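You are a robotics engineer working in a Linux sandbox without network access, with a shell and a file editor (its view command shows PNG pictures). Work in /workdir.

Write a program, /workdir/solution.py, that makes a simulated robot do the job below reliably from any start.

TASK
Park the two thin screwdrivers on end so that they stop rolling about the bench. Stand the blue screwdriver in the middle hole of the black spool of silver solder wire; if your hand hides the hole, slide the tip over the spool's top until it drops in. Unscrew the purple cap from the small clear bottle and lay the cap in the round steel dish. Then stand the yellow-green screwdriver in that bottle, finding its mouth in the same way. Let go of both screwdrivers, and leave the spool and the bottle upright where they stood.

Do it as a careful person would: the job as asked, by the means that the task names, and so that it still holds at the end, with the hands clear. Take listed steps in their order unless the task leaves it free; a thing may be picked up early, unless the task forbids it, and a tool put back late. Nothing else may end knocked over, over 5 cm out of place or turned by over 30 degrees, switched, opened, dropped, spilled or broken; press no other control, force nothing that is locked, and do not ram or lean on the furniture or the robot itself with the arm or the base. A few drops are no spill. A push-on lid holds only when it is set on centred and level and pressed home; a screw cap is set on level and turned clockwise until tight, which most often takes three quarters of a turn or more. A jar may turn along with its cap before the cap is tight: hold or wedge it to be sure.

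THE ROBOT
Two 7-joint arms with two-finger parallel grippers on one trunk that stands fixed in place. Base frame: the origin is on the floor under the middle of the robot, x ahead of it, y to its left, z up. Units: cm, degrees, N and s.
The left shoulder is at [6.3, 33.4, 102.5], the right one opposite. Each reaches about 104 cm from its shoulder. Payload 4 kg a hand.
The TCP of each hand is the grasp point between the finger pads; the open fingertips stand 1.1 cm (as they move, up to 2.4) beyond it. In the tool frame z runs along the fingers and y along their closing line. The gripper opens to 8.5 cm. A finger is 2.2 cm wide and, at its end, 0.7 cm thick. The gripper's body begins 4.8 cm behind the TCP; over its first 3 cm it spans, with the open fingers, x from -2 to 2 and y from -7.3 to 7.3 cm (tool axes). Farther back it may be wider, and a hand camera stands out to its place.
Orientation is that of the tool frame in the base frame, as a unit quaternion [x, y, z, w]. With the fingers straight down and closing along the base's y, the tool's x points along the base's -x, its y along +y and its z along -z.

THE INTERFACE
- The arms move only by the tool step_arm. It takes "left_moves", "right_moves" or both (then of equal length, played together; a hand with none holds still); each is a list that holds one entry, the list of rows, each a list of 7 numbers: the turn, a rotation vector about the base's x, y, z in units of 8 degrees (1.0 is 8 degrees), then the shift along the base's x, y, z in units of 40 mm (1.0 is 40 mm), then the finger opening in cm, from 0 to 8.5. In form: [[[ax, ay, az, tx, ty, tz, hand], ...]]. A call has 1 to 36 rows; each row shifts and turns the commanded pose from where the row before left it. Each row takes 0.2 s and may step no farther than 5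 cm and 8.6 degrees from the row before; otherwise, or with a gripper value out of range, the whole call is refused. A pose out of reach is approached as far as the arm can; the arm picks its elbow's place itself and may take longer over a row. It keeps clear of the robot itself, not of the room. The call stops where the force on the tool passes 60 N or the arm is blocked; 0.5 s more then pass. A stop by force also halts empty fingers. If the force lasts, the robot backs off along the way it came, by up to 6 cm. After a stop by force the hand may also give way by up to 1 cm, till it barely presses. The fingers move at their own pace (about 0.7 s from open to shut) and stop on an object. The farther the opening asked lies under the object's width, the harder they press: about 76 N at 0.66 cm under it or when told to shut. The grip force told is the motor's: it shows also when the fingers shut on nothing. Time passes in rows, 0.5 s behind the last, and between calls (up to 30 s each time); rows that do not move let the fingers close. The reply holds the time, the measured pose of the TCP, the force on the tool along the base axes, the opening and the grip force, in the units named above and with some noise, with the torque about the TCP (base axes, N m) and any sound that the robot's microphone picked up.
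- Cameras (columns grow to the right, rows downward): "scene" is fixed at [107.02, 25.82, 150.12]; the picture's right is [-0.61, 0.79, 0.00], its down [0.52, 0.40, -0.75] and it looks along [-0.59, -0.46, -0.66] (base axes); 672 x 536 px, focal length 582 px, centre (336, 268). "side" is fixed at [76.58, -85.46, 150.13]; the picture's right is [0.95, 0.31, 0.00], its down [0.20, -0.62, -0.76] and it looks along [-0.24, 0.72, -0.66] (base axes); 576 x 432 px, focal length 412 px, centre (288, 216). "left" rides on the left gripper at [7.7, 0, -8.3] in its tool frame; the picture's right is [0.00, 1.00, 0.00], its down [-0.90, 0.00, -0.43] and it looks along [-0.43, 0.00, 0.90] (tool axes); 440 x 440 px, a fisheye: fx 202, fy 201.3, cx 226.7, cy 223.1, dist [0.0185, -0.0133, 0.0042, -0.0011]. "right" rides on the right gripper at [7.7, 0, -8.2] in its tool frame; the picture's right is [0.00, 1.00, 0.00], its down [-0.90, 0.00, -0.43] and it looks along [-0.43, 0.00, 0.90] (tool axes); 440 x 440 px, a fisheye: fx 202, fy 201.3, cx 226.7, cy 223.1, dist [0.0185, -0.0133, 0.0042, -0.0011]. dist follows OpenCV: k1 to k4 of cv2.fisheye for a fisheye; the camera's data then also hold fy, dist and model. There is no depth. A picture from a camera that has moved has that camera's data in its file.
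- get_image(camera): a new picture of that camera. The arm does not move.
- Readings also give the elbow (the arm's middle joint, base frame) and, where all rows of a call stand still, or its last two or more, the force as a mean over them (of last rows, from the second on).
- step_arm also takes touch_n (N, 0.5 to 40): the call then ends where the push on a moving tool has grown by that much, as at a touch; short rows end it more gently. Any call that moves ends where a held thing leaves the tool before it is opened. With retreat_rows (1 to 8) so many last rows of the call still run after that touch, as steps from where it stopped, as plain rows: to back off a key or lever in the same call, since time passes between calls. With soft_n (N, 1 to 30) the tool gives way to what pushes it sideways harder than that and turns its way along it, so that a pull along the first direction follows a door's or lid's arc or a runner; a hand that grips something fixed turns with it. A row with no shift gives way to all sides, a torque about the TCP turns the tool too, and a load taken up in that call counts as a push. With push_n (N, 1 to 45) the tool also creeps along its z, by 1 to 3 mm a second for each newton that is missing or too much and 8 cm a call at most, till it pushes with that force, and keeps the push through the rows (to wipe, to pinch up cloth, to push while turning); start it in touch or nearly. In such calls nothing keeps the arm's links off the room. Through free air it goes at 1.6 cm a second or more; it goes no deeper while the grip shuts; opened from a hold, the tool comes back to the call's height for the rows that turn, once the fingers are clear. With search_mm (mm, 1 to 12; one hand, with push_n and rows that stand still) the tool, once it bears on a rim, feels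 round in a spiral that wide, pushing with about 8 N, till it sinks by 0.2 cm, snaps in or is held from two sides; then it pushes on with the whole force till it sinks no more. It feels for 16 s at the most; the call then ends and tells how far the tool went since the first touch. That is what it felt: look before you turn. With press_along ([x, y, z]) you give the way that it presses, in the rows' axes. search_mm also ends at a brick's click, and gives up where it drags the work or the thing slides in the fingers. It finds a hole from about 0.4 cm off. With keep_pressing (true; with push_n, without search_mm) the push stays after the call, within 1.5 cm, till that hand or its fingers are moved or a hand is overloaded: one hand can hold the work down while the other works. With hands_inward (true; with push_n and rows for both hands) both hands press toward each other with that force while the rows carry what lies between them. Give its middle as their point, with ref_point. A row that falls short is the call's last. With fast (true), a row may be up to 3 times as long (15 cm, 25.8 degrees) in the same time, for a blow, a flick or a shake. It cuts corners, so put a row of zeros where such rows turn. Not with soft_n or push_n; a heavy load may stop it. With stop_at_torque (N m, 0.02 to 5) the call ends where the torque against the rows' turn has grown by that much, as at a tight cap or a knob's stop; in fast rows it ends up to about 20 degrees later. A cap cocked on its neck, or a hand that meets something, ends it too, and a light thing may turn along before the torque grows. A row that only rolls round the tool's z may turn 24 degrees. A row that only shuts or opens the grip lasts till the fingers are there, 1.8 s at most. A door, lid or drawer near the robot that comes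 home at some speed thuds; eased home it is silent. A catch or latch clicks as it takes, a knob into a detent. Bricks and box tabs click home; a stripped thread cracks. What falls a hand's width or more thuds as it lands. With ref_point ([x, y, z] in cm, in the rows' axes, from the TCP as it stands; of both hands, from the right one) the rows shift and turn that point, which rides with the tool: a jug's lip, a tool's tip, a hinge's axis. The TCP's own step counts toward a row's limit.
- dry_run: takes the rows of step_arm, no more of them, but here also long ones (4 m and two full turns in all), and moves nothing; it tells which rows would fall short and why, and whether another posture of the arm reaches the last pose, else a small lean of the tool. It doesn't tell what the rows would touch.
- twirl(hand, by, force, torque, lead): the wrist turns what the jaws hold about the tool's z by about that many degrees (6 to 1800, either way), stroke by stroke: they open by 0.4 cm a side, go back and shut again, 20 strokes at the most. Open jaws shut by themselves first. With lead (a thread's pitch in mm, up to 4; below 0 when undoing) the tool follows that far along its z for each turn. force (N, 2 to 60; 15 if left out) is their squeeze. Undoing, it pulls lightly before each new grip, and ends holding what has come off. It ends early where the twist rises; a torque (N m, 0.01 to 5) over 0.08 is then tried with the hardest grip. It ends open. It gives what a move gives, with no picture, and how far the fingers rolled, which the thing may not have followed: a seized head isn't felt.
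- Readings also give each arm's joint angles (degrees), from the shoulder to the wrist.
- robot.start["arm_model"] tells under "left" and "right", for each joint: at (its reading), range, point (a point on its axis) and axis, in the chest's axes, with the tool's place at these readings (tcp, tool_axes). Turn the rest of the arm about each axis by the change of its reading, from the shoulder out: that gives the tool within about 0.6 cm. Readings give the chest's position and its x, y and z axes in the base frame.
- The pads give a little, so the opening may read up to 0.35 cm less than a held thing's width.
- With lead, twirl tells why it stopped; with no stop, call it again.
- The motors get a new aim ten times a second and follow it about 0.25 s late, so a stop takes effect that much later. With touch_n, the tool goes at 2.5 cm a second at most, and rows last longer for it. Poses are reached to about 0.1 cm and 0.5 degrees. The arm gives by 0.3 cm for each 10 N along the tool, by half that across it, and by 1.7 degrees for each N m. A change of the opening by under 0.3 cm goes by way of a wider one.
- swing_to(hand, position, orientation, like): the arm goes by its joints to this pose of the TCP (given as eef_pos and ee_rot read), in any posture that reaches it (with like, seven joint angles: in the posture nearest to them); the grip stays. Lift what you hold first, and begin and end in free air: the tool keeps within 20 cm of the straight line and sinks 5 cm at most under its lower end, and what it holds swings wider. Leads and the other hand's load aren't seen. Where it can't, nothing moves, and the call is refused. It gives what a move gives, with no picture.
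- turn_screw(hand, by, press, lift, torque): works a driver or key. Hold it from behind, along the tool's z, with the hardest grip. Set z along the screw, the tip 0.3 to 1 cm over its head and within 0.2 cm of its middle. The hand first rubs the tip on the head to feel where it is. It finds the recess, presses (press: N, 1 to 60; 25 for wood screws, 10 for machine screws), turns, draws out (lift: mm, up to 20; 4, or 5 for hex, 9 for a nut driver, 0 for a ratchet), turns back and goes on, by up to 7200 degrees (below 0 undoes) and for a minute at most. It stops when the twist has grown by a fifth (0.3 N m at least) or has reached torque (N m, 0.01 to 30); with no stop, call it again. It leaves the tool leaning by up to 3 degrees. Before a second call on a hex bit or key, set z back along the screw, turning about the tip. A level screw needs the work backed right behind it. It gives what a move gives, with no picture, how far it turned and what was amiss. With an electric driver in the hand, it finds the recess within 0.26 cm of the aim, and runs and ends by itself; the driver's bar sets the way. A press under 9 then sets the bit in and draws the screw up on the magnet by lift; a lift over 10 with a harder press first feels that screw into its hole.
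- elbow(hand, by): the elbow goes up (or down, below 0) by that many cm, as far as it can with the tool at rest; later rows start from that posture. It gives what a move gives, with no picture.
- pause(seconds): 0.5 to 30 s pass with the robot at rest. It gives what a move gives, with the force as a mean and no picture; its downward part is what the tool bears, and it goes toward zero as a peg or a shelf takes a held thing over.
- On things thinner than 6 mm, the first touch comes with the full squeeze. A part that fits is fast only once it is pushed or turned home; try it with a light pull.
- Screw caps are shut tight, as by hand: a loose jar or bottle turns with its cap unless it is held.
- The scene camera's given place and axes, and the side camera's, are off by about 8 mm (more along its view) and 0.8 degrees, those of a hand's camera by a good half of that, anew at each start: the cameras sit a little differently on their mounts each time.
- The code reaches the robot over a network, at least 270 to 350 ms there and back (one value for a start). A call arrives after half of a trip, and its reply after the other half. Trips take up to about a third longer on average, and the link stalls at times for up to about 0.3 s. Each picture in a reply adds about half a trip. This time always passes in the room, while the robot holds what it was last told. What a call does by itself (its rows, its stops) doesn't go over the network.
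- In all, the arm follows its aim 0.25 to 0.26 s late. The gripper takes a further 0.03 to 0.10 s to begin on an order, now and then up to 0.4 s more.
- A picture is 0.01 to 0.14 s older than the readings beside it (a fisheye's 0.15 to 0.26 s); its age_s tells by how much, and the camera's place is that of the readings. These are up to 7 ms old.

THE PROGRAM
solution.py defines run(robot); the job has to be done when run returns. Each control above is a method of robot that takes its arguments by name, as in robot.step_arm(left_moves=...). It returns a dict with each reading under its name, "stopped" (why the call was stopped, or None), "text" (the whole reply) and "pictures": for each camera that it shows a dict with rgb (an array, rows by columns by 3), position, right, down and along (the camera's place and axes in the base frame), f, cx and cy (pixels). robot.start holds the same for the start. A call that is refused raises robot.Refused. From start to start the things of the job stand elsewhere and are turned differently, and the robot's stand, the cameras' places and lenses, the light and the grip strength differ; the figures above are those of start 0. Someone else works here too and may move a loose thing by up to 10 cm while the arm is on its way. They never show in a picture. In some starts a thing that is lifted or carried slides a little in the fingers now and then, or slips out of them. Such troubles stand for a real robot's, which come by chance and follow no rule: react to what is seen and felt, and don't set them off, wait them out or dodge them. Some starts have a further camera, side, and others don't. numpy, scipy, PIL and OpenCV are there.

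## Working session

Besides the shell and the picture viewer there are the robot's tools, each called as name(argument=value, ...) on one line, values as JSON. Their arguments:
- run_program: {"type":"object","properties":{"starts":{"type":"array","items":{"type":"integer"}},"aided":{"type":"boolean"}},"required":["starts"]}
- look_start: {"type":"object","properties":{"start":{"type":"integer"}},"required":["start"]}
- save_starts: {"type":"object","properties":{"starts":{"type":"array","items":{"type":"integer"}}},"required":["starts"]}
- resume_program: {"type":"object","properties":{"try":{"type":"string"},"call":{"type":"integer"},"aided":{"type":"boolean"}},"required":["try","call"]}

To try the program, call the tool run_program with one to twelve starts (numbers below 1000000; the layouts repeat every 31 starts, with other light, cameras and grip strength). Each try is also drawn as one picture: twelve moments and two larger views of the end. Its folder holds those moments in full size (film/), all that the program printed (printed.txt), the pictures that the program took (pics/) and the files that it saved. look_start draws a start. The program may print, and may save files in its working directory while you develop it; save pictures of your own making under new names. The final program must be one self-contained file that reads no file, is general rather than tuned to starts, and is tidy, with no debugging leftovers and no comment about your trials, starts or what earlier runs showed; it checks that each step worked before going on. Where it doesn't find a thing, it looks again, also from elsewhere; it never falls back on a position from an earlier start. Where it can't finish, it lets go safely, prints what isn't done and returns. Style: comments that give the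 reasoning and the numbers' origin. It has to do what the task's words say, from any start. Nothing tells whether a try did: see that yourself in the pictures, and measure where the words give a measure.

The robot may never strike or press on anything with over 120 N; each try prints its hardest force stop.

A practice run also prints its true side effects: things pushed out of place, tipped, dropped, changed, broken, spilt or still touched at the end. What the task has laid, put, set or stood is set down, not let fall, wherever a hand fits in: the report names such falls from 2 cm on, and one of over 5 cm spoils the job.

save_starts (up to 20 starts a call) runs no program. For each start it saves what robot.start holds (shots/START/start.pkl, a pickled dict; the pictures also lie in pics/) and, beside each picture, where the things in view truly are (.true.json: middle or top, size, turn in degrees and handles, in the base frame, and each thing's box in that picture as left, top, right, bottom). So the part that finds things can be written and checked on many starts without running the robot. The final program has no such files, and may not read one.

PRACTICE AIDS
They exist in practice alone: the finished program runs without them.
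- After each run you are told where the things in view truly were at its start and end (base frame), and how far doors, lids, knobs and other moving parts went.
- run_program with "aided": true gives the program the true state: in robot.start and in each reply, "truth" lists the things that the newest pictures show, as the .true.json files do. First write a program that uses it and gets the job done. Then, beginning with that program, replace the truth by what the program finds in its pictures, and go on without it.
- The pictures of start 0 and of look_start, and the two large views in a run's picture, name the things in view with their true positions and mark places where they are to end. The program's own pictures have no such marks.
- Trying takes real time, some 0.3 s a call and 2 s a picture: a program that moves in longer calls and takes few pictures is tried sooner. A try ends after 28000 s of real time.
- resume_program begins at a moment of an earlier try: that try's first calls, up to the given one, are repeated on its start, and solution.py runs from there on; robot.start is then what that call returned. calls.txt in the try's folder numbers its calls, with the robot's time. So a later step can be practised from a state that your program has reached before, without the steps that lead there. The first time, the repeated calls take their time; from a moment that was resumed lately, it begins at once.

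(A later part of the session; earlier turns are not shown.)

```bash
cd /workdir && cat src/50_plan.py
```

```text
# ---------------------------------------------------------------------------------------- planning
# Each planner lists many candidate poses, drops those out of reach or too near to something, and
# ranks the rest. Scores are in arbitrary points; room to spare counts up to a comfortable amount.

PICK_GAP = 3.2       # leaves a good centimetre on either side of a handle
DRAG_GAP = 1.8       # in a tight spot: 0.4 cm on either side, twice the error of a close look
PICK_RISE = 5.0      # the hand takes its last look from this far over the grasp
TIP_LIFT = 0.08      # the fingertips' height over the bench as they close
HOVER = 2.5          # the tip's height over the hole while it is lined up; allows for a slide in the fingers
RETREAT = 5.0        # takes the fingertips 2 cm clear of a let-go screwdriver that leans their way
LET_GO_GAP = 4.5
ARM_GAP = 1.5        # room between the arms on top of that to things: the balls cover them only roughly
POOR_PLAN, GOOD_PLAN = 6.3, 7.0  # of the 11.5 points that a grasp and its standing pose can get together
CHANCE = np.random.default_rng(0)


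def ranked(scores):
    """The indices of the possible candidates, best first."""
    return np.argsort(-scores)[:np.isfinite(scores).sum()]


def merit(slack, clearance):
    """Points for room to spare; minus infinity where there is too little."""
    points = 1.0 * np.minimum(slack, 2.0) + 1.5 * np.minimum(clearance, 2.5)
    return np.where((slack > 0) & (clearance > 0.5), points, -np.inf)


def rate(arm, room, stations, other=None, fingers_on_bench=False):
    """The merit of candidates that each have to pass several stations, given as (poses, gap)."""
    slack = np.min([arm.slack(poses) for poses, _ in stations], 0)
    clearance = np.zeros_like(slack)
    live = np.flatnonzero(slack > 0)
    if len(live):
        bodies = [arm.balls(poses.pick(live), gap) for poses, gap in stations]
        gaps = [room.clearance(body, fingers_on_bench) for body in bodies]
        if other is not None:
            gaps += [ball_gap(body, other) - ARM_GAP for body in bodies]
        clearance[live] = np.min(gaps, 0)
    return merit(slack, clearance) - room.whim * CHANCE.random(len(slack))


Grasp = namedtuple("Grasp", "score hand pose rod")  # rod: the screwdriver in tool axes


def grasps(hand, arm, room, driver, rod, grip_at, leans, skews=(0,), gap=PICK_GAP):
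    """Ways to pinch a lying screwdriver, best first.

    The hand leans along the screwdriver, so that both fingertips come down to the bench. It may roll
    a little, too: up to 8 degrees the higher pad still reaches below the handle's middle.
    A skewed grasp turns the screwdriver into line as the fingers close.
    """
    lean, spin, roll, skew = combinations(leans, (0, 180), (0, -4, 4, -8, 8), skews)
    azimuth = heading(rod.axis) + skew
    r = leaning(azimuth, lean, spin, roll)
    along = rot_z(azimuth)[..., 0]
    # The pads meet the handle on a short line across their lowest corner; find the middle of that line.
    slant, rolled = np.radians(np.maximum(np.abs(lean), 0.01)), np.radians(np.abs(roll))
    depth = (driver.radius - TIP_LIFT - (driver.radius + FINGER_THICKNESS) * np.sin(rolled)) / np.cos(rolled)
    behind = depth * np.tan(slant)
    ahead = np.minimum(depth / np.tan(slant), 2 * FINGER_HALF_WIDTH / np.cos(slant) - behind)
    toward = np.where(lean >= 0, 1.0, -1.0)
    middle, tilt = rod.butt + grip_at * rod.axis, tilt_of(rod)
    below = -(rot_z(azimuth) @ rot_x(roll))[..., 2]
    corner = below * depth[:, None] - along * (toward * (ahead - behind) / 2)[:, None]
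    corner_in_tool = np.stack([-FINGER_HALF_WIDTH * toward * np.where(spin == 0, 1, -1), 0 * lean,
                               0 * lean + fingertip_reach(2 * driver.radius)], -1)
    poses = pose_with(tilt @ r, corner_in_tool, middle + corner @ tilt.T)
    stations = [(arm.drawn_in(poses.shifted(rise * UP)), gap) for rise in (PICK_RISE / 2, PICK_RISE)]
    score = rate(arm, room, [(poses, gap), (poses.shifted(1.5 * UP), gap)] + stations, None, True)
    score -= ((lean - 12) / 35) ** 2 + 0.35 * np.abs(roll) + 0.15 * np.abs(skew)
    axes = along @ tilt.T
    return [Grasp(score[k], hand, poses.pick(k), rod_in_tool(poses.pick(k), Rod(middle - grip_at * axes[k], axes[k])))
            for k in ranked(score)]


# The fingers point toward `azimuth`, and the screwdriver's butt leans by `tilt` in the direction `toward`.
Stance = namedtuple("Stance", "score azimuth toward tilt")
Standing = namedtuple("Standing", "hover down rest away")
# In the spool's short hole the screwdriver comes to rest at 22 degrees. If it falls there from
# upright, the step of its handle may catch on the rim and lever the tip up. So it goes in leaning,
# with the tip ending near the far wall, and is tipped nearly all the way before it is let go.
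SPOOL_TILT, SPOOL_TILT_ON = 12.0, 5.0
LEAN_WAYS = np.arange(0, 360, 30)


def finger_room(driver, pose, foot):
    """How far a hand with a screwdriver may sink till its fingers' corners are 0.35 cm over the holder."""
    corners = itertools.product((-FINGER_HALF_WIDTH, FINGER_HALF_WIDTH), (-1.2, 1.2), (fingertip_reach(1.0), 0.0))
    return pose.points(list(corners))[..., 2].min(-1) - foot[2] - HOLDER_HEIGHT[driver.holder] - 0.35


def passes_hole(driver, rod, foot):
    """Whether a screwdriver goes through its holder's hole, give or take the 0.6 cm that it may be seen off."""
    through = meet_height(rod.butt, rod.axis, foot[2] + HOLDER_HEIGHT[driver.holder]) - foot
    return norm(through[:2]) < HOLDER_BORE[driver.holder] + 0.6


def tip_height(driver, rod, foot):
    """The height of a screwdriver's tip over its holder's floor."""
    return rod.butt[2] + driver.length * rod.axis[2] - foot[2] - HOLDER_FLOOR[driver.holder]


def standing_poses(driver, held, foot, stance):
    """The hand's stations: over the hole, down in it, at letting go, and drawn back."""
    holder, tip = driver.holder, held.butt + driver.length * held.axis
    forward = unit(UP - held.axis * held.axis[2])
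    upright = rot_z(stance.azimuth) @ np.array([forward, np.cross(forward, held.axis), -held.axis])
    r = tipped(stance.toward, stance.tilt) @ upright
    way = r @ held.axis
    over, under = (meet_height(foot + HOLDER_HEIGHT[holder] * UP, way, foot[2] + height)
                   for height in (HOLDER_HEIGHT[holder] + HOVER, HOLDER_FLOOR[holder]))
    down = pose_with(r, tip, under)
    if holder == "spool":
        rest = pose_with(tipped(stance.toward, SPOOL_TILT_ON) @ r, tip, under)
    else:
        rest = down = down.shifted(way * np.minimum(finger_room(driver, down, foot), 0)[..., None])
    return Standing(pose_with(r, tip, over), down, rest, rest.backed(RETREAT))


def plan_standing(arm, room, driver, held, foot, start, favour):
    """Stances for lowering a held screwdriver into its holder, best first.

    `favour` holds points for each of the LEAN_WAYS in the spool. The bottle has room for a lean of
    8 degrees, which may serve to raise or lower the wrist.
    """
    azimuths = np.arange(-180, 180, 10)
    if driver.holder == "spool":
        azimuth, toward, tilt = combinations(azimuths, LEAN_WAYS, [SPOOL_TILT])
        score = np.interp(toward, LEAN_WAYS, favour)
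    else:
        azimuth, tilt = combinations(azimuths, (0, -4, 4, -8, 8))
        toward, score = azimuth, -0.3 * np.abs(tilt)
    hover, _, rest, away = standing_poses(driver, held, foot, Stance(0, azimuth, toward, tilt))
    score += rate(arm, room.without(driver.holder), [(hover, 1.0), (rest, LET_GO_GAP), (away, LET_GO_GAP)])
    score -= np.abs(arm.joints(hover) - arm.joints(start))[:, 4:].sum(-1) / 250
    return [Stance(score[k], azimuth[k], toward[k], tilt[k]) for k in ranked(score)]


def plan_upending(arm, room, bench, driver, held, start, hover):
    """Poses with a lifted screwdriver upright and its tip low over open bench, on the way to `hover`; best first.

    While it lies level it hangs by the very edge of the pads, so that is no time to take it up high.
    """
    x, y, turn = combinations(np.arange(-20, 21, 4), np.arange(-20, 21, 4), np.arange(-60, 61, 20))
    tips = at_height(start.p, room.bench + 3.0) + np.stack([x, y, 0 * x], -1)
    poses = pose_with(rot_z(turn) @ hover.r, held.butt + driver.length * held.axis, tips)
    space = np.minimum(room.distance(tips), bench.edge_distance(tips) - 3.0)
    detour = sum(np.abs(arm.joints(poses) - arm.joints(end)).sum(-1) for end in (start, hover))
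    score = rate(arm, room, [(poses, 1.0)]) + 0.5 * np.minimum(space, 8.0) - 0.1 * np.hypot(x, y) - detour / 60
    return [poses.pick(k) for k in ranked(np.where(space > 3.0, score, -np.inf))]


def plan_direct(arms, room, driver, rod, foot, favour):
    """The best grasp with which the screwdriver can be stood in its holder, or None.

    The fingers have to point toward the tip or straight down: when the screwdriver is upright the
    hand then lies level or above it, clear of the bench.
    """
    best = None
    for hand, arm in arms.items():
        for grasp in grasps(hand, arm, room, driver, rod, driver.grip_at, range(0, 51, 10))[:8]:
            stances = plan_standing(arm, room, driver, grasp.rod, foot, grasp.pose, favour)
            if stances and (best is None or grasp.score + stances[0].score > best.score):
                best = grasp._replace(score=grasp.score + stances[0].score)
    return best


def plan_relay(arms, room, driver, rod, foot, favour, is_free):
    """A grasp and a pose to lay the screwdriver down at, such that it can be stood from there."""
    options = []
    for hand, arm in arms.items():
        # The nearer to the balance point, about 4.5 cm from the butt, the better it is held.
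        found = [grasp._replace(score=grasp.score - 0.2 * abs(grip_at - 4.5))
                 for grip_at in (1.2, 2.2, 4.5, driver.colour_span[1] - 1.7)
                 for grasp in grasps(hand, arm, room, driver, rod, grip_at, range(-50, 51, 10), (0, -15, 15, -30, 30))]
        options += sorted(found, key=lambda grasp: -grasp.score)[:3]
    x, y, turn = combinations(np.arange(-24, 25, 4), np.arange(-32, 33, 4), np.arange(-180, 180, 20))
    middles = at_height(rod.butt + rod.axis * driver.length / 2, room.bench + driver.radius) + np.stack([x, y, 0 * x], -1)
    for grasp in sorted(options, key=lambda grasp: -grasp.score):
        arm = arms[grasp.hand]
        poses = pose_with(rot_z(turn) @ tilt_of(rod).T @ grasp.pose.r,
                          grasp.rod.butt + grasp.rod.axis * driver.length / 2, middles)
        line = poses.points(grasp.rod.butt + np.linspace(0, driver.length, 5)[:, None] * grasp.rod.axis)
        axes = poses.r @ grasp.rod.axis
        space = room.distance(line).min(-1)
        # A quick test that some hand has an easy grasp there saves most of the full plans.
        easy = np.max([other.slack(Pose(line[:, 1] + 2 * UP, leaning(np.degrees(np.arctan2(axes[:, 1], axes[:, 0])), 20, 180)))
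                       for other in arms.values()], 0)
        live = np.flatnonzero(is_free(line).all(-1) & (space > 3) & (easy > 1) & (arm.slack(poses) > 0))
        if not len(live):
            continue
        spots = poses.pick(live)
        score = rate(arm, room, [(spots, PICK_GAP), (spots.shifted(PICK_RISE * UP), PICK_GAP)], None, True)
        score += (0.4 * np.minimum(space, 9) - 0.08 * np.hypot(x, y) - np.abs(turn) / 120)[live]
        for k in ranked(score)[:12]:
            then = plan_direct(arms, room, driver, Rod(line[live[k], 0], axes[live[k]]), foot, favour)
            if then is not None and then.score > GOOD_PLAN:
                return grasp, spots.pick(k)
    return None


def plan_putting_by(arm, room, bench, start, load):
    """Poses that set a load on open bench near by, held as it is; best first."""
    x, y = combinations(np.arange(-20, 21, 4), np.arange(-20, 21, 4))
    height = (start.points(load[:, :3])[:, 2] - load[:, 3]).min() - bench.z
    poses = joined([start] * len(x)).shifted(np.stack([x, y, 0 * x - height], -1))
    points = poses.points(load[:, :3])
    space = (np.minimum(room.distance(points), bench.edge_distance(points)) - load[:, 3]).min(-1)
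    score = rate(arm, room, [(poses, CAP_GAP)], None, True) + np.minimum(space, 5.0) - 0.1 * np.hypot(x, y)
    return [poses.pick(k) for k in ranked(np.where(space > 1.0, score, -np.inf))]


def plan_drag(arms, room, bench, driver, rod):
    """A pinch at one of a screwdriver's ends, and the shift that draws it into the open by that end; or None.

    The pads should lie wholly on it, as the blade is too thin to be held; where room is short they jut out.
    """
    tight = room.squeezed()
    turn, length = combinations(np.arange(-60, 61, 20), (4, 7, 10))
    best_score, best = -np.inf, None
    for (hand, arm), ahead, inset in itertools.product(arms.items(), (-1, 1), (0.2, FINGER_HALF_WIDTH + 0.3)):
        ways = ahead * length[:, None] * (rot_z(turn) @ rod.axis)
        lines = rod_points(driver, rod) + ways[:, None]
        space = np.minimum(room.distance(lines), bench.edge_distance(lines) - 1.0).min(-1)
        gain = np.where(space > 0.5, 2 * np.minimum(space, 4.0) - 0.1 * length + 4 * inset, -np.inf)
        grip_at = inset if ahead < 0 else driver.length - inset
        for grasp in grasps(hand, arm, tight, driver, rod, grip_at, range(-50, 51, 10), gap=DRAG_GAP)[:5]:
            starts = joined([grasp.pose] * len(ways))
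            stations = [(starts.shifted(share * ways), DRAG_GAP) for share in (0.25, 0.5, 0.75, 1.0)]
            score = grasp.score + gain + rate(arm, tight, stations, None, True)
            if score.max() > best_score:
                best_score, best = score.max(), (grasp, ways[score.argmax()])
    return best


HOLD_GAP, CAP_GAP = 7.5, 5.4   # openings with which the fingers go round the bottle and the cap
FALLEN_GAP = 6.2               # and round the bottle when it lies on the bench
HOLD_BACK = 7.0                # the holding hand comes in and leaves along its fingers by this much
BOTTLE_IN_TOOL = (0, 0, 0.9)   # its axis lies between the pads' front halves
CAP_LET_GO = 4.6
CAP_RISE = 4.0
OVER_DISH = DISH_HEIGHT + 2.2
CAP_LEANS = [(0, 0), *itertools.product((10, 20, 30, 40, 50), (0, 180))]  # lean and spin of a hand on the cap
Uncapping = namedtuple("Uncapping", "score holder hold turner lean spin first stroke")


def bottle_grip(foot, azimuth, lean, height, spin=0.0):
    return pose_with(leaning(azimuth, lean, spin), BOTTLE_IN_TOOL, foot + np.multiply.outer(height, UP))


def plan_righting(arms, room, fallen, foot):
    """A grasp of the fallen bottle, and the pose that stands it at `foot` or as near as there is room; or None.

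    The fingers point a little toward its base, so that the hand ends up clear of the bench. They take it
    0.5 cm less deep than usual, so that they may roll round it by 16 degrees without meeting the bench.
    """
    leans, spins, rolls = combinations((10, 20, 30, 40), (0, 180), (0, -8, 8, -16, 16))
    axes = leaning(heading(-fallen.axis), leans, spins, rolls)
    grips = pose_with(axes, BOTTLE_IN_TOOL, fallen.butt + 6.0 * fallen.axis).backed(0.5)
    spots = foot + np.vstack([away * CIRCLE for away in range(5)])
    spot = spots[np.minimum(room.distance(spots), BOTTLE_RADIUS + 0.8).argmax()]
    best_score, best = -np.inf, None
    for hand, arm in arms.items():
        stations = [(grips, FALLEN_GAP), (arm.drawn_in(grips.shifted(PICK_RISE * UP)), FALLEN_GAP)]
        scores = rate(arm, room, stations, None, True) - 0.1 * np.abs(rolls)
        for k in ranked(scores):
            grip = grips.pick(k)
            stands = bottle_grip(spot, np.arange(-180.0, 180.0, 10.0), 90 - leans[k], 6.0, 180 - spins[k]).backed(0.5)
            score = scores[k] + rate(arm, room, [(stands, HOLD_GAP), (stands.shifted(PICK_RISE * UP), HOLD_GAP)])
            score -= np.abs(arm.joints(stands) - arm.joints(grip))[:, 4:].sum(-1) / 100
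            if score.max() > best_score:
                grasp = Grasp(scores[k], hand, grip, rod_in_tool(grip, fallen))
                best_score, best = score.max(), (grasp, stands.pick(score.argmax()))
    return best


def cap_in_tool(lean):
    """The middle of the gripped cap in tool axes; the pads' lowest corner ends 0.25 cm over its edge."""
    lean = np.radians(lean)
    inset = (CAP_HEIGHT / 2 - 0.25 - FINGER_HALF_WIDTH * np.sin(lean)) / np.cos(lean)
    # A leaning pad meets the cap on the upright line through its lowest corner, shifted toward the middle.
    aside = 0.55 * np.sin(lean)
    return aside * np.cos(lean), fingertip_reach(2 * CAP_RADIUS) - inset - aside * np.sin(lean)


def cap_grip(middle, azimuth, lean, spin):
    x, z = cap_in_tool(lean)
    return pose_with(leaning(azimuth, lean, spin), [x if spin else -x, 0, z], middle)


def plan_dish(arm, room, grip, cap, dish, other=None):
    """Where in the dish, and turned how, to lay a cap held with the pose `grip`: (score, pose), best first.

    `cap` is the cap's middle in tool axes. The poses are for the cap resting at the bench's height.
    """
    turn, x, y = combinations(np.arange(-180, 180, 15), (0, -1.5, 1.5), (0, -1.5, 1.5))
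    spots = at_height(dish, room.bench + CAP_HEIGHT / 2) + np.stack([x, y, 0 * x], -1)
    poses = pose_with(rot_z(turn) @ grip.r, cap, spots)
    stations = [(poses.shifted(rise * UP), CAP_LET_GO) for rise in (0.2, OVER_DISH)]
    score = rate(arm, room, stations, other, True) - 0.5 * np.hypot(x, y)
    score -= np.abs(arm.joints(poses) - arm.joints(grip))[:, 4:].sum(-1) / 250
    return [(score[k], poses.pick(k)) for k in ranked(score)]


def plan_cap_pick(arms, room, foot, dish):
    """The best grasp of a loose cap with which it can be laid in the dish, or None."""
    best = None
    middle = foot + CAP_HEIGHT / 2 * UP
    for (hand, arm), (lean, spin) in itertools.product(arms.items(), CAP_LEANS):
        grips = cap_grip(middle, np.arange(-180.0, 180.0, 15.0), lean, spin)
        stations = [(grips, CAP_GAP), (arm.drawn_in(grips.shifted(PICK_RISE * UP)), CAP_GAP)]
        scores = rate(arm, room, stations, None, True) - (lean / 25) ** 2 - np.abs(arm.joints(grips)[:, 6]) / 250
        for k in ranked(scores)[:1]:
            grip = grips.pick(k)
            for score, _ in plan_dish(arm, room, grip, (middle - grip.p) @ grip.r, dish)[:1]:
                if best is None or scores[k] + score > best.score:
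                    best = Grasp(scores[k] + score, hand, grip, None)
    return best


def longest_stroke(points, joints, most):
    """The best run of neighbouring candidates that a wrist passes without a jump: (score, first, steps)."""
    best = (-np.inf, 0, 0)
    smooth = np.abs(np.roll(joints, -1, 0) - joints).max(-1) < 40
    worst = points
    for steps in range(1, most + 1):
        worst = np.where(np.roll(smooth, 1 - steps), np.minimum(worst, np.roll(points, -steps)), -np.inf)
        if steps >= 3:
            best = max(best, (worst.max() + 2.0 * np.log(steps), int(worst.argmax()), steps))
    return best


def plan_uncapping(arms, room, foot, dish):
    """Ways to unscrew the cap, best first. `room` is without the bottle.

    One hand holds the body from the side, nearly level so that its camera stays clear of the other.
    That one grips the cap from above. Where it can't reach straight down it leans, and its wrist then
    goes round the bottle's axis in each stroke.
    """
    plans = []
    azimuths = np.arange(-180.0, 180.0, 10.0)
    cap = foot + (CAP_TOP - CAP_HEIGHT / 2) * UP
    for holder in HANDS:
        arm, turner = arms[holder], arms[OTHER[holder]]
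        azimuth, lean, height = combinations(azimuths, (70, 78, 86), (5.5, 6.6))
        holds = bottle_grip(foot, azimuth, lean, height)
        hold_score = rate(arm, room, [(holds.backed(back), HOLD_GAP) for back in (0, HOLD_BACK / 2, HOLD_BACK)])
        live = np.flatnonzero(hold_score > hold_score.max() - 2.5)
        for cap_lean, spin in CAP_LEANS:
            grips = cap_grip(cap, azimuths, cap_lean, spin)
            alone = rate(turner, room, [(grips, CAP_GAP), (grips.shifted(2.5 * UP), CAP_GAP)])
            if not len(live) or not np.isfinite(alone).any():
                continue
            grip = grips.pick(alone.argmax())
            to_dish = plan_dish(turner, room, grip, (cap - grip.p) @ grip.r, dish)
            body, joints = turner.balls(grips, CAP_GAP), turner.joints(grips)
            for k in live if to_dish else []:
                apart = ball_gap(body, arm.balls(holds.pick(k), 2 * BOTTLE_RADIUS))
                score, first, steps = longest_stroke(alone + merit(2.0, apart - 0.5), joints, 12)
                score += hold_score[k] + 0.3 * to_dish[0][0] - (cap_lean / 25) ** 2
                if np.isfinite(score):
                    plans.append(Uncapping(score, holder, (azimuth[k], lean[k], height[k]), OTHER[holder],
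                                           cap_lean, spin, azimuths[first], 10.0 * steps))
    return sorted(plans, key=lambda plan: -plan.score)


def plan_lean(arms, room):
    """Points, from zero down, for each way that the blue screwdriver may lean in the spool.

    It should leave room for the hands on the bottle, and for picking up the other screwdriver.
    """
    things, favour = room.things, []
    for toward in LEAN_WAYS:
        axis = -tipped(toward, 22.0) @ UP
        rod = Rod(things["spool"] - SPOOL_HOLE * level(toward) - BLUE.length * axis, axis)
        plans = plan_uncapping(arms, Room(room.bench, {**things, BLUE: rod}).without("bottle"),
                               things["bottle"], things["dish"])
        favour.append(max([0.0] + [plan.score for plan in plans[:1]])
                      + 0.25 * min(norm((rod.butt - things[GREEN].butt)[:2]), 14))
    return np.array(favour) - max(favour)


def plan_look(arm, room, start, targets, others, across=None):
    """Poses from which an open hand's camera sees all `targets` from near by, best first.

    `others` lists the other arm's balls, as it stands and as it is going to stand.
    `across` is a level line to look along, if it matters.
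    From 35 degrees up, the known height of a thing tells its distance to 0.2 cm.
    """
    bearing, rise, distance = combinations(np.arange(0, 360, 20), (25, 35, 45, 55), (22, 28, 35, 45))
    sight = (rot_z(bearing) @ rot_y(rise))[..., 0]
    eyes = np.mean(targets, 0) - sight * distance[:, None]
    rays = np.concatenate([target + (eyes - target)[:, None] * np.linspace(0.25, 1, 10)[:, None] for target in targets], 1)
    open_view = np.minimum(room.distance(rays).min(-1), ball_gap((rays, np.zeros(rays.shape[1])), others[0]))
    view_score = np.minimum(open_view, 2.0) - 0.15 * distance - 0.08 * np.abs(rise - 42)
    if across is not None:
        view_score += 8 * np.minimum(np.abs(sight @ across), 0.6)
    axes = leaning(*combinations(np.arange(0, 360, 20), (10, 35, 55, 75), np.arange(0, 360, 90)))
    # The fingers fill the picture's lower third, so aim for 14 degrees over its middle.
    centred = sight @ (axes @ (CAMERA_AXES_IN_TOOL @ [0, -0.24, 0.97])).T
    i, j = np.nonzero((centred > np.cos(np.radians(18))) & (open_view > 0.5)[:, None])
    poses = pose_with(axes[j], CAMERA_IN_TOOL, eyes[i])
    score = view_score[i] + 20 * centred[i, j] - np.abs(arm.joints(poses) - arm.joints(start)).sum(-1) / 200
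    live = ranked(np.where(arm.slack(poses) > 0, score, -np.inf))[:600]
    poses = poses.pick(live)
    # Nothing is gained by looking from a tight spot: keep 4 cm more from the things and the other arm.
    centres, radii = pooled(others)
    score = score[live] + rate(arm, room, [(poses, OPEN)], (centres, radii + 4.0))
    score += merit(2.0, room.clearance(arm.balls(poses, OPEN)) - 4.0)
    return [poses.pick(k) for k in ranked(score)]


def straight(start, goal, count):
    share = np.linspace(0, 1, count + 1)[:, None]
    return Pose(start.p + share * (goal.p - start.p), turned(share * turn_between(start.r, goal.r)) @ start.r)


def crossings(arm, start, goal):
    """Ways between two poses: straight, and with the wrist's joints turning evenly.

    The latter never meets a joint's end, where the shortest turn may.
    """
    q0, q1 = arm.joints(start), arm.joints(goal)
    count = int(max(3, norm(goal.p - start.p) / 2.0, np.abs(q1 - q0).max() / 5))
    line = straight(start, goal, count)
    share = np.linspace(0, 1, count + 1)[:, None]
    wrist = arm.wrist(start) + share * (arm.wrist(goal) - arm.wrist(start))
    r = arm.tool_axes(wrist, (q0 + share * (q1 - q0))[:, 4:])
    return line, Pose(line.p, r), Pose(wrist + arm.hand * r[..., 2], r)


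def keeps_clear(clearance, wanted):
    """Whether a path has the wanted clearance; near its ends it may be as tight as they are."""
    index = np.arange(len(clearance))
    ramps = [np.maximum(end + 0.25 * steps - 0.8, min(end, 0.6) - 0.2)
             for end, steps in ((clearance[0], index), (clearance[-1], index[::-1]))]
    return clearance[-1] > 0.3 and (clearance >= np.minimum(np.minimum(*ramps), wanted)).all()


# The room that a path leaves to things and to the other arm, and the share of full speed on it.
Margins = namedtuple("Margins", "things arm speed")
ROOMY, TIGHT = Margins(2.5, 4.5, 1.0), Margins(1.0, 2.5, 0.4)


def plan_paths(arm, room, start, goal, then, gap, load, others, bench, margins):
    """Clear paths (up, across, down) from one pose to another, cheapest first.

    The poses in `then` are to follow, and must be clear of the other arm as well.
    With a load, low paths that stay over the bench are preferred: it is the least far to fall.
    """
    paths = []
    onward = paced(joined([goal, goal, *then]), 3.0, 15.0)
    for rise in (0, 3, 6, 10, 14, 19, 25, 32):
        cruise = min(start.p[2], goal.p[2]) + rise
        lifted, lowering = (arm.drawn_in(end.shifted(max(cruise - end.p[2], 0) * UP)) for end in (start, goal))
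        for across in crossings(arm, lifted, lowering):
            if load is not None:  # the hand rises as the load's low end swings down
                lowest = (across.points(load[:, :3])[..., 2] - load[:, 3]).min(-1, keepdims=True)
                across = across.shifted(np.maximum(room.bench + margins.things + 0.2 - lowest, 0) * UP)
            path = paced(joined([start, arm.drawn_in(across), goal]), 2.0, 5.0)
            slack, steps = arm.slack(path), np.abs(np.diff(arm.joints(path), axis=0))
            if slack.min() < min(slack[0], slack[-1], 0) - 0.3 or steps.max() > 40:
                continue
            whole, count = joined([path, onward]), len(slack)
            body = arm.balls(whole, gap, load)
            apart = ball_gap(body, others)
            if (apart[count:].min() > 0.5 and keeps_clear(apart[:count], margins.arm)
                    and keeps_clear(room.clearance(body)[:count], margins.things)):
                cost = norm(np.diff(path.p, axis=0)).sum() + 0.1 * steps.sum()
                if load is not None:
                    carried = path.points(load[:, :3]).mean(-2)
                    cost += 2 * carried[:, 2].mean() + np.maximum(6.0 - bench.edge_distance(carried), 0).sum()
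                paths.append((cost, path))
        if len(paths) >= 4:
            break
    return [path for _, path in sorted(paths, key=lambda entry: entry[0])]
```

```bash
cd /workdir && cat src/60_body.py
```

```text
# -------------------------------------------------------------------------------- moving the robot

MOST_ROWS = 36
DONE, MET, CUT = range(3)  # how a move can end


class Body:
    """The robot's controls, with poses in place of rows."""

    def __init__(self, robot):
        self.robot = robot
        self.state = robot.start
        chest = np.array(robot.start["chest position"], float)
        self.arms = {hand: Arm(robot.start["arm_model"][hand], chest) for hand in HANDS}
        # Rows count from the commanded pose, which the robot does not report; it is tracked here.
        self.aim = {hand: self.pose(hand) for hand in HANDS}
        self.opening = {hand: OPEN for hand in HANDS}
        self.load = {hand: None for hand in HANDS}  # what a hand carries, as balls in tool axes
        self.fixed_cameras = [name for name in robot.start["pictures"] if name not in HANDS]
        self.camera_errors = {}

    # ---- readings

    def reading(self, hand, name):
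        return np.array(self.state[f"{hand}_{name}"], float)

    def pose(self, hand):
        return Pose(self.reading(hand, "eef_pos"), Rotation.from_quat(self.reading(hand, "ee_rot")).as_matrix())

    def gap(self, hand):
        return float(np.clip(self.reading(hand, "finger_gap"), 0, OPEN))

    def is_at(self, hand, goal, tolerance=1.0):
        now = self.pose(hand)
        return norm(goal.p - now.p) < tolerance and norm(turn_between(now.r, goal.r)) < 4 * tolerance

    def balls(self, hand, pose=None):
        """The arm's balls as it stands, or with its hand at a pose close by."""
        pose = self.pose(hand) if pose is None else pose
        return self.arms[hand].balls(pose, self.gap(hand), elbow=self.reading(hand, "elbow"))

    def balls_with_load(self, hand):
        return self.arms[hand].balls(self.pose(hand), self.gap(hand), self.load[hand], self.reading(hand, "elbow"))

    def view(self, camera):
        picture = self.ask("get_image", camera=camera)["pictures"][camera]
        return View(camera, picture, self.camera_errors, self.gap(camera) if camera in HANDS else OPEN,
                    pooled([self.balls(hand) for hand in HANDS if hand != camera]))

    def force(self, hand):
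        """The force on the tool as a mean over a second, good to 0.3 N."""
        self.wait(1.0)
        return self.reading(hand, "mean force")

    def check_loads(self):
        """Even the thinnest handle keeps the fingers 0.45 cm apart."""
        for hand in HANDS:
            if self.load[hand] is not None and self.gap(hand) < 0.25:
                self.load[hand] = None
                raise Setback(f"the {hand} hand has lost what it held")

    # ---- short moves

    def ask(self, control, **arguments):
        try:
            return getattr(self.robot, control)(**arguments)
        except self.robot.Refused as refusal:
            raise Setback(f"{control} was refused: {refusal}") from None

    def moves(self, hand, path):
        """A path as the rows of a call; they count turns in units of 8 degrees and shifts in units of 4 cm."""
        rows = np.column_stack([turn_between(path.r[:-1], path.r[1:]) / 8, np.diff(path.p, axis=0) / 4,
                                np.full(len(path.p) - 1, self.opening[hand])])
        return {f"{hand}_moves": [rows.tolist()]}

    def wait(self, seconds):
        self.state = self.ask("pause", seconds=seconds)
        self.check_loads()

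    def settle(self):
        """Let the hands come to rest. They end within 0.2 cm of their aim, unless its track was lost."""
        self.wait(0.5)
        for hand in HANDS:
            if not self.is_at(hand, self.aim[hand], 0.3):
                self.aim[hand] = self.pose(hand)

    def play(self, hand, path, **options):
        """Run a path with a row for each of its steps. Returns DONE, MET (something) or CUT (short otherwise)."""
        for leg in legs(path, MOST_ROWS):
            self.state = self.ask("step_arm", **self.moves(hand, leg), **options)
            stopped = self.state["stopped"]
            if stopped or any("out of reach" in key for key in self.state):
                # The commanded pose now lies on the path, as far along as the tool got.
                self.aim[hand] = nearest_on(leg, self.pose(hand))
                self.settle()
                return MET if stopped and "left the tool" not in stopped else CUT
            self.aim[hand] = leg.pick(-1)
            self.check_loads()
        return DONE

    def follow(self, hand, path, step=3.0, turn=7.5, touch=None):
        """Move along a path or straight to a pose, by `step` cm and `turn` degrees a row at most.

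        With `touch` (N) the move ends where something is met, and tells whether it was.
        """
        path = paced(joined([self.aim[hand], path]), step, turn)
        met = self.play(hand, path, **({} if touch is None else {"touch_n": touch})) == MET
        if not (met and touch) and not self.is_at(hand, path.pick(-1)):
            self.settle()
            raise Setback(f"the {hand} hand did not get to its pose")
        return met

    def shift(self, hand, by, step=1.0, touch=None):
        return self.follow(hand, self.arms[hand].drawn_in(self.aim[hand].shifted(by)), step, touch=touch)

    def creep(self, hand, goal):
        """Move slowly among the things, ready to stop at a push well over the 0.6 N of noise."""
        start = self.aim[hand]
        if self.follow(hand, goal, 0.5, touch=4.0):
            self.follow(hand, start, 0.7)
            raise Setback(f"the {hand} hand met something on its way")

    def grip(self, hand, opening):
        """Set the opening and wait for the fingers; returns the gap they end at."""
        opening = min(opening, OPEN)
        if opening > self.gap(hand):
            self.load[hand] = None
        if opening != self.opening[hand]:
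            self.opening[hand] = opening
            self.play(hand, joined([self.aim[hand]] * 2))
        return self.gap(hand)

    # ---- long moves

    def can_follow(self, hand, poses):
        """Ask the controller whether the hand can go on through these poses."""
        return "short" not in self.ask("dry_run", **self.moves(hand, joined([self.aim[hand], *poses])))["text"]

    def raise_elbow(self, hand):
        """Sideways moves swing the elbow out; bring it back to the top, where the plans count on it."""
        stray = self.arms[hand].elbow(self.aim[hand]) - self.reading(hand, "elbow")
        if norm(stray) > 5.0:
            self.state = self.ask("elbow", hand=hand, by=float(np.clip(stray[2] + 2.0, 2.0, 40.0)))

    def travel(self, hand, goal, room, bench=None, then=(), margins=ROOMY):
        """Go by a clear path to a pose from which the poses in `then` can follow. Tells whether it did."""
        paths = plan_paths(self.arms[hand], room, self.aim[hand], goal, then, self.gap(hand), self.load[hand],
                           self.balls_with_load(OTHER[hand]), bench, margins)
        if not paths:
            return False
        pace = margins.speed * np.array([3.5, 8.0] if self.load[hand] is None else [2.0, 6.0])
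        for leg in legs(paths[0], 10):  # on 10 steps of 2 cm the elbow strays by 8 cm at most
            outcome = self.play(hand, paced(leg, *pace))
            if outcome == MET:
                raise Setback(f"the {hand} hand was stopped on its way")
            self.raise_elbow(hand)
            if outcome == CUT and self.play(hand, paced(joined([self.aim[hand], leg.pick(-1)]), *pace)) != DONE:
                return False
        return not then or self.can_follow(hand, then)

    def is_twisted(self, hand):
        """Whether the wrist has flipped over into the other posture with the same pose."""
        return np.abs(self.reading(hand, "joint angles") - self.arms[hand].joints(self.pose(hand))).max() > 70

    def swing(self, hand, goal):
        """Go to a pose in free air by the joints, ending with the elbow up. Tells whether it went."""
        try:
            self.state = self.ask("swing_to", hand=hand, position=goal.p.tolist(),
                                  orientation=Rotation.from_matrix(goal.r).as_quat().tolist(),
                                  like=self.arms[hand].joints(goal).tolist())
        except Setback:
            return False
        self.aim[hand] = goal
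        self.settle()
        return self.is_at(hand, goal)

    def park_pose(self, hand):
        """High in front of the shoulder, with the camera on this half of the bench and no joint near an end."""
        arm = self.arms[hand]
        return Pose(arm.shoulder + [53, -3 * arm.side, 4], leaning(-10 * arm.side, 30))

    def aside_pose(self, hand):
        """Drawn back and swung outward, to leave the whole bench to the other arm."""
        arm = self.arms[hand]
        return Pose(arm.shoulder + [40, 26 * arm.side, 12], leaning(10 * arm.side, 30))

    def survey_poses(self, hand, z):
        """Poses at height z that show the bench to the camera from three very different sides."""
        arm = self.arms[hand]
        return [arm.drawn_in(Pose(at_height(arm.shoulder + [x, y * arm.side, 0], z),
                                  leaning(azimuth * arm.side, lean, spin * arm.side)))
                for x, y, azimuth, lean, spin in ((58, -20, -55, 40, 0), (56, -8, 0, 0, -150), (58, 0, 50, 45, 0))]
```

```bash
cd /workdir && sed -n 1,350p src/70_job.py
```

```text
# ----------------------------------------------------------------------- keeping track of the bench

TALL = CAP_TOP + 2.0  # a hand that stays this high over the bench passes over everything on it
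MOVED = 1.5           # a thing seen this far off has moved; even a half hidden one is found to 0.5 cm


class Scene:
    """Where the things are and what state they are in, and the moves that it takes to see that."""

    def __init__(self, body):
        self.body = body
        self.bench = None
        self.things = {}
        self.standing = set()  # the screwdrivers last seen standing in their holders
        self.capped = True
        self.busy = set()      # hands that must stay where they are
        self.whim = 0.0

    def room(self, *without):
        return Room(self.bench.z, self.things, self.whim).without(*without)

    def get_ready(self):
        """Bring the arms into a known posture, calibrate the cameras and chart the bench."""
        body = self.body
        # The hand that is farther out goes first, which makes room for the other; each gets two tries.
        for hand in sorted(HANDS, key=lambda hand: -body.arms[hand].side * body.pose(hand).p[1]) * 2:
            if not body.is_at(hand, body.park_pose(hand)) or body.is_twisted(hand):
                body.swing(hand, body.park_pose(hand))
        views = [body.view(camera) for camera in (*HANDS, *body.fixed_cameras)]
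        z = rough_height(views)
        above_all = Room(z + CAP_TOP, {})
        for hand in HANDS:
            for pose in body.survey_poses(hand, z + 22):
                if body.travel(hand, pose, above_all):
                    body.settle()
                    views.append(body.view(hand))
            body.travel(hand, body.park_pose(hand), above_all)
        z, disagreement = calibrate(views, body.camera_errors, z)
        if disagreement > 0.15:
            raise Setback("the cameras do not agree on the bench")
        self.bench = Bench([view.read_colours(z) for view in views], z)

    def look(self, *hands):
        self.body.settle()
        return [self.body.view(camera).read_colours(self.bench.z) for camera in (*hands, *self.body.fixed_cameras)]

    def find(self, name, views, near=None):
        """Look for a thing in each state that it can be in: (score, place, whether standing or capped)."""
        if name == "bottle":
            capped, opened = (find_round(kind, views, self.bench, near) for kind in ("capped bottle", "open bottle"))
            # From one side, a loose cap passes for one on a bottle that stands nearer to the camera.
            if capped[0] > max(opened[0], 0) and (self.capped or norm(capped[1] - self.things[name]) < MOVED):
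                return (*capped, True)
            return (*opened, False)
        if name == "fallen bottle":
            return (*find_fallen(views, self.bench, self.things["bottle"] if near is None else near), False)
        if not isinstance(name, Driver):
            return (*find_round(name, views, self.bench, near), False)
        if name.holder in self.things and not (name.holder == "bottle" and self.capped):
            # In one view a standing screwdriver passes for a lying one, so standing is tested first.
            score, rod = find_standing(name, views, self.things[name.holder])
            if score > FOUND:
                return score, rod, True
        return (*find_lying(name, views, self.bench, near), False)

    def record(self, name, place, state):
        self.things[name] = place
        if name == "bottle":
            self.capped = state
        elif state:
            self.standing.add(name)
        else:
            self.standing.discard(name)

    def recognise(self, name, views, sure=FOUND, anywhere=False):
        """Find a thing near its last place, or `anywhere`, and record it. Tells whether it was found.

        A score of `sure` will do where it is expected: at its last place, or a screwdriver in its holder.
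        """
        last = middle_of(name, self.things[name]) if name in self.things else None
        score, place, state = self.find(name, views, None if anywhere else last)
        if score < sure:
            return False
        unmoved = last is not None and norm(middle_of(name, place) - last) < MOVED
        if unmoved or (state and isinstance(name, Driver)) or self.is_credible(name, score, place, views):
            self.record(name, place, state)
            return True
        return False

    def is_credible(self, name, score, place, views):
        """Whether to believe in a thing at an unexpected place: it shows clearly, or two cameras agree on it.

        The open bottle always needs two, since to one camera any purple ring in the clutter passes for it.
        """
        kind = name if name != "bottle" else "capped bottle" if self.capped else "open bottle"
        if score > CLEARLY and kind != "open bottle":
            return True
        return (score > FOUND and kind in ROUND_THINGS
                and sum(contrast([view], ROUND_THINGS[kind][0], place[None])[0] > FOUND for view in views) >= 2)

    def locate(self, name, views):
        """Find a thing in these views, or failing that from close by, or from all round the bench."""
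        def shows_in(views, sure):
            return any(self.recognise(name, views, sure, anywhere) for anywhere in (False, True))

        if shows_in(views, CLEARLY):
            return
        for place in (self.things.get(name), self.find(name, views)[1]):
            if place is not None and shows_in(self.close_look(middle_of(name, place)), FOUND):
                return
        for hand in HANDS:
            for pose in self.body.survey_poses(hand, self.bench.z + 22) + [self.body.aside_pose(hand)]:
                if self.go(hand, pose) and shows_in(self.look(hand), CLEARLY):
                    return
        self.standing.discard(name)
        raise Setback(f"the {label(name)} is nowhere to be seen")

    def close_look(self, target):
        for hand in sorted(HANDS, key=lambda hand: norm(self.body.arms[hand].shoulder - target)):
            if self.watch(hand, [target]):
                break
        return self.look(*HANDS)

    def watch(self, hand, targets, coming=(), across=None):
        """Bring a free hand's camera to bear on points, clear of the poses that the other hand has `coming`."""
        body, other = self.body, OTHER[hand]
        body.grip(hand, OPEN)
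        others = [body.balls(other, pose) for pose in (None, *coming)]
        poses = plan_look(body.arms[hand], self.room(), body.pose(hand), targets, others, across)
        return any(body.travel(hand, pose, self.room()) for pose in poses[:24:3])

    def refresh(self, views, target):
        """Measure the `target` anew and check that nothing was moved, which would spoil the present plan."""
        for name, old in list(self.things.items()):
            if name != target and (name == "cap" or name in self.standing):
                continue  # what is in the dish or a holder only moves along with that
            score, place, state = self.find(name, views, middle_of(name, old))
            if name == target and score < FOUND:
                raise Setback(f"the {label(name)} is not where it was")
            if name == target or self.is_credible(name, score, place, views):
                swivelled = name == target and isinstance(old, Rod) and angle_between(place.axis, old.axis) > 12
                if swivelled or norm(middle_of(name, place) - middle_of(name, old)) > MOVED:
                    self.record(name, place, state)
                    raise Setback(f"the {label(name)} has moved")
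                if name == target:
                    self.things[name] = place

    def go(self, hand, goal, then=()):
        """Travel to a pose: if need be after the other arm has made way, by the park pose, or by a tight path."""
        body, other = self.body, OTHER[hand]

        def travel(margins):
            return body.travel(hand, goal, self.room(), self.bench, then, margins)

        detours = []
        if other not in self.busy and not body.is_at(other, body.aside_pose(other)):
            detours += [(other, body.park_pose(other)), (other, body.aside_pose(other))]
        detours.append((hand, body.park_pose(hand)))
        if travel(ROOMY):
            return True
        for mover, pose in detours:
            # These poses lie beyond the bench's edge, so they are for empty hands only.
            if body.load[mover] is None and not body.is_at(mover, pose) and not body.is_at(hand, goal):
                if body.travel(mover, pose, self.room()) and travel(ROOMY):
                    return True
        return travel(TIGHT)

    def approach(self, hand, goal, then, target):
        """Go to a pose close to a thing, with a look before dipping among the things and one on arrival."""
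        arm = self.body.arms[hand]
        above = arm.drawn_in(goal.shifted(max(self.bench.z + TALL + 3.0 - goal.p[2], 0) * UP))
        if above.p[2] > goal.p[2] + 2 and self.go(hand, above, [goal, *then]):
            self.refresh(self.look(*HANDS), None)
        if not self.go(hand, goal, then):
            return False
        self.refresh(self.look(*HANDS), target)
        return True

    def park(self):
        """Lift both hands clear, the higher one first; it may have to make way for the other once more."""
        body = self.body
        for hand in sorted(HANDS, key=lambda hand: -body.pose(hand).p[2]) * 2:
            if not body.is_at(hand, body.park_pose(hand)):
                self.go(hand, body.park_pose(hand))
        for hand in HANDS:
            if not body.is_at(hand, body.park_pose(hand)) or body.is_twisted(hand):
                body.shift(hand, max(self.bench.z + TALL + 8 - body.pose(hand).p[2], 1) * UP, touch=6.0)
                if not body.swing(hand, body.park_pose(hand)):
                    raise Setback(f"the {hand} hand finds no way back")
            body.grip(hand, OPEN)

    def survey(self):
        """With the hands clear, find all things afresh."""
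        self.park()
        views = self.look(*HANDS)
        self.things.pop("fallen bottle", None)
        self.locate("spool", views)
        self.locate("dish", views)
        try:
            self.locate("bottle", views)
        except Setback:
            if "bottle" not in self.things:
                raise
            # It is so light that a falling screwdriver can knock it over.
            self.locate("fallen bottle", self.close_look(self.things["bottle"]))
        if self.capped:
            self.things.pop("cap", None)
        else:
            self.locate("cap", views)
        self.locate(BLUE, views)
        self.locate(GREEN, views)


def label(name):
    return name.name if isinstance(name, Driver) else name


def middle_of(name, place):
    """The point to look at for a thing."""
    if isinstance(name, Driver):
        return place.butt + np.mean(name.colour_span) * place.axis
    if name == "fallen bottle":
        return place.butt + BOTTLE_HEIGHT / 2 * place.axis
    return place + {"spool": SPOOL_HEIGHT, "bottle": COLLAR_HEIGHT, "dish": DISH_HEIGHT, "cap": CAP_HEIGHT}[name] * UP


# ----------------------------------------------------------------------------------------- the job

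THREAD_LEAD = 0.45  # how far the cap rises in one turn


class Job:
    """The steps of the job. Each leaves both hands empty, whether it works or raises a Setback."""

    def __init__(self, robot):
        self.body = Body(robot)
        self.scene = Scene(self.body)

    # ---- taking and putting down

    def reach_for(self, name, grasp, gap):
        """Bring the open hand over a thing; returns the grasp's pose as a last look from there corrects it."""
        body, scene, hand = self.body, self.scene, grasp.hand
        planned = scene.things[name]
        body.grip(hand, gap)
        if not scene.approach(hand, body.arms[hand].drawn_in(grasp.pose.shifted(PICK_RISE * UP)), [grasp.pose], name):
            raise Setback(f"there is no way to the {label(name)}")
        seen = scene.things[name]
        if not isinstance(seen, Rod):
            return grasp.pose.shifted(seen - planned)
        turn = tilt_of(seen) @ rot_z(heading(seen.axis) - heading(planned.axis)) @ tilt_of(planned).T
        return grasp.pose.swung(turn, planned.butt).shifted(seen.butt - planned.butt)

    def seize(self, name, hand, widths, gap):
        """Shut the fingers on a thing. Unless they stop between these widths, open them to `gap` and draw back."""
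        body = self.body
        if not widths[0] < body.grip(hand, 0) < widths[1]:
            body.grip(hand, gap)
            body.shift(hand, PICK_RISE * UP)
            raise Setback(f"the fingers missed the {label(name)}")
        del self.scene.things[name]

    def touch_down(self, hand, spot):
        """Lower the load, slowly on the last stretch, until it meets the ground at about this pose."""
        body = self.body
        if not body.follow(hand, spot.shifted(0.8 * UP), 0.3, touch=2.5):
            body.follow(hand, spot.shifted(-1.0 * UP), 0.08, touch=2.5)
        body.shift(hand, 0.12 * UP)

    def lay_down(self, hand, spots, opening):
        """Set the load down at the first of these poses that can be reached, or else on open bench near by."""
        body, scene, arm = self.body, self.scene, self.body.arms[hand]
        spots = spots + plan_putting_by(arm, scene.room(), scene.bench, body.aim[hand], body.load[hand])[:15:3]
        for spot in spots:
            if scene.go(hand, arm.drawn_in(spot.shifted(3.0 * UP)), [spot]):
                break
        else:
            spot = Pose(at_height(body.pose(hand).p, scene.bench.z + 1.5), body.pose(hand).r)
        self.touch_down(hand, spot)
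        laid_at = body.pose(hand)
        body.grip(hand, body.gap(hand) + 0.5)
        body.grip(hand, opening)
        body.shift(hand, PICK_RISE * UP)
        return laid_at

    # ---- screwdrivers

    def stand(self, driver):
        """Stand a lying screwdriver in its holder, or first lay it where a hand can do that."""
        scene, arms = self.scene, self.body.arms
        room, rod, foot = scene.room(driver), scene.things[driver], scene.things[driver.holder]
        favour = plan_lean(arms, room) if driver is BLUE else None
        grasp, spot = plan_direct(arms, room, driver, rod, foot, favour), None

        def relay(room):
            is_free = scene.bench.bare_spots(scene.look(*HANDS), driver, rod)
            return plan_relay(arms, room, driver, rod, foot, favour, is_free) or (grasp, None)

        if grasp is None or grasp.score < POOR_PLAN:
            grasp, spot = relay(room)
        points = rod_points(driver, rod) - scene.things["dish"]
        on_bench = points[:, 2].max() < 1.5 and norm(points).min() > DISH_FLOOR_RADIUS
        under_rim = norm(points).min() < DISH_RADIUS  # lifting it from there would tip the dish
        if on_bench and (grasp is None or under_rim) and self.drag_free(driver):
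            return
        if grasp is None:
            grasp, spot = relay(room.without("cap").squeezed())
        if grasp is None:
            raise Setback(f"no hand can get at the {driver.name}")
        picked_at = self.pick(driver, grasp)
        try:
            self.body.shift(grasp.hand, 3.0 * UP, 0.7)
            if spot is None:
                self.insert(driver, grasp.hand, grasp.rod, favour)
        finally:
            if self.body.load[grasp.hand] is not None:
                laid_at = self.lay_down(grasp.hand, [picked_at] if spot is None else [spot, picked_at], PICK_GAP)
                scene.things[driver] = rod_in_room(laid_at, grasp.rod)

    def straddle(self, driver, grasp, gap):
        """Bring the open fingers down to the bench on either side of a lying screwdriver."""
        body, hand = self.body, grasp.hand
        pose = self.reach_for(driver, grasp, gap)
        body.creep(hand, joined([pose.shifted(2.5 * UP), pose.shifted(0.6 * UP)]))
        # The handle is too thin to trust the heights: feel for the bench, then ease off it.
        body.follow(hand, pose.shifted(-0.6 * UP), 0.07, touch=2.5)
        if body.aim[hand].p[2] > pose.p[2] + 0.3:
            body.shift(hand, PICK_RISE * UP)
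            raise Setback(f"the fingers came down on something beside the {driver.name}")
        body.follow(hand, Pose(at_height(pose.p, body.aim[hand].p[2] + 0.1), pose.r), 0.1)
        body.grip(hand, 2 * driver.radius + 0.6)

    def pick(self, driver, grasp):
        """Pinch a lying screwdriver by its handle; returns the pose that it was taken at."""
        self.straddle(driver, grasp, PICK_GAP)
        self.seize(driver, grasp.hand, 2 * driver.radius + np.array([-0.35, 0.35]), PICK_GAP)
        self.body.load[grasp.hand] = rod_balls(driver, grasp.rod)
        return self.body.aim[grasp.hand]

    def drag_free(self, driver):
        """Draw a hemmed-in screwdriver over the bench into the open. Tells whether there was a way."""
        body, scene = self.body, self.scene
        plan = plan_drag(body.arms, scene.room(driver), scene.bench, driver, scene.things[driver])
        if plan is None:
            return False
        grasp, way = plan
        self.straddle(driver, grasp, DRAG_GAP)
        try:
```

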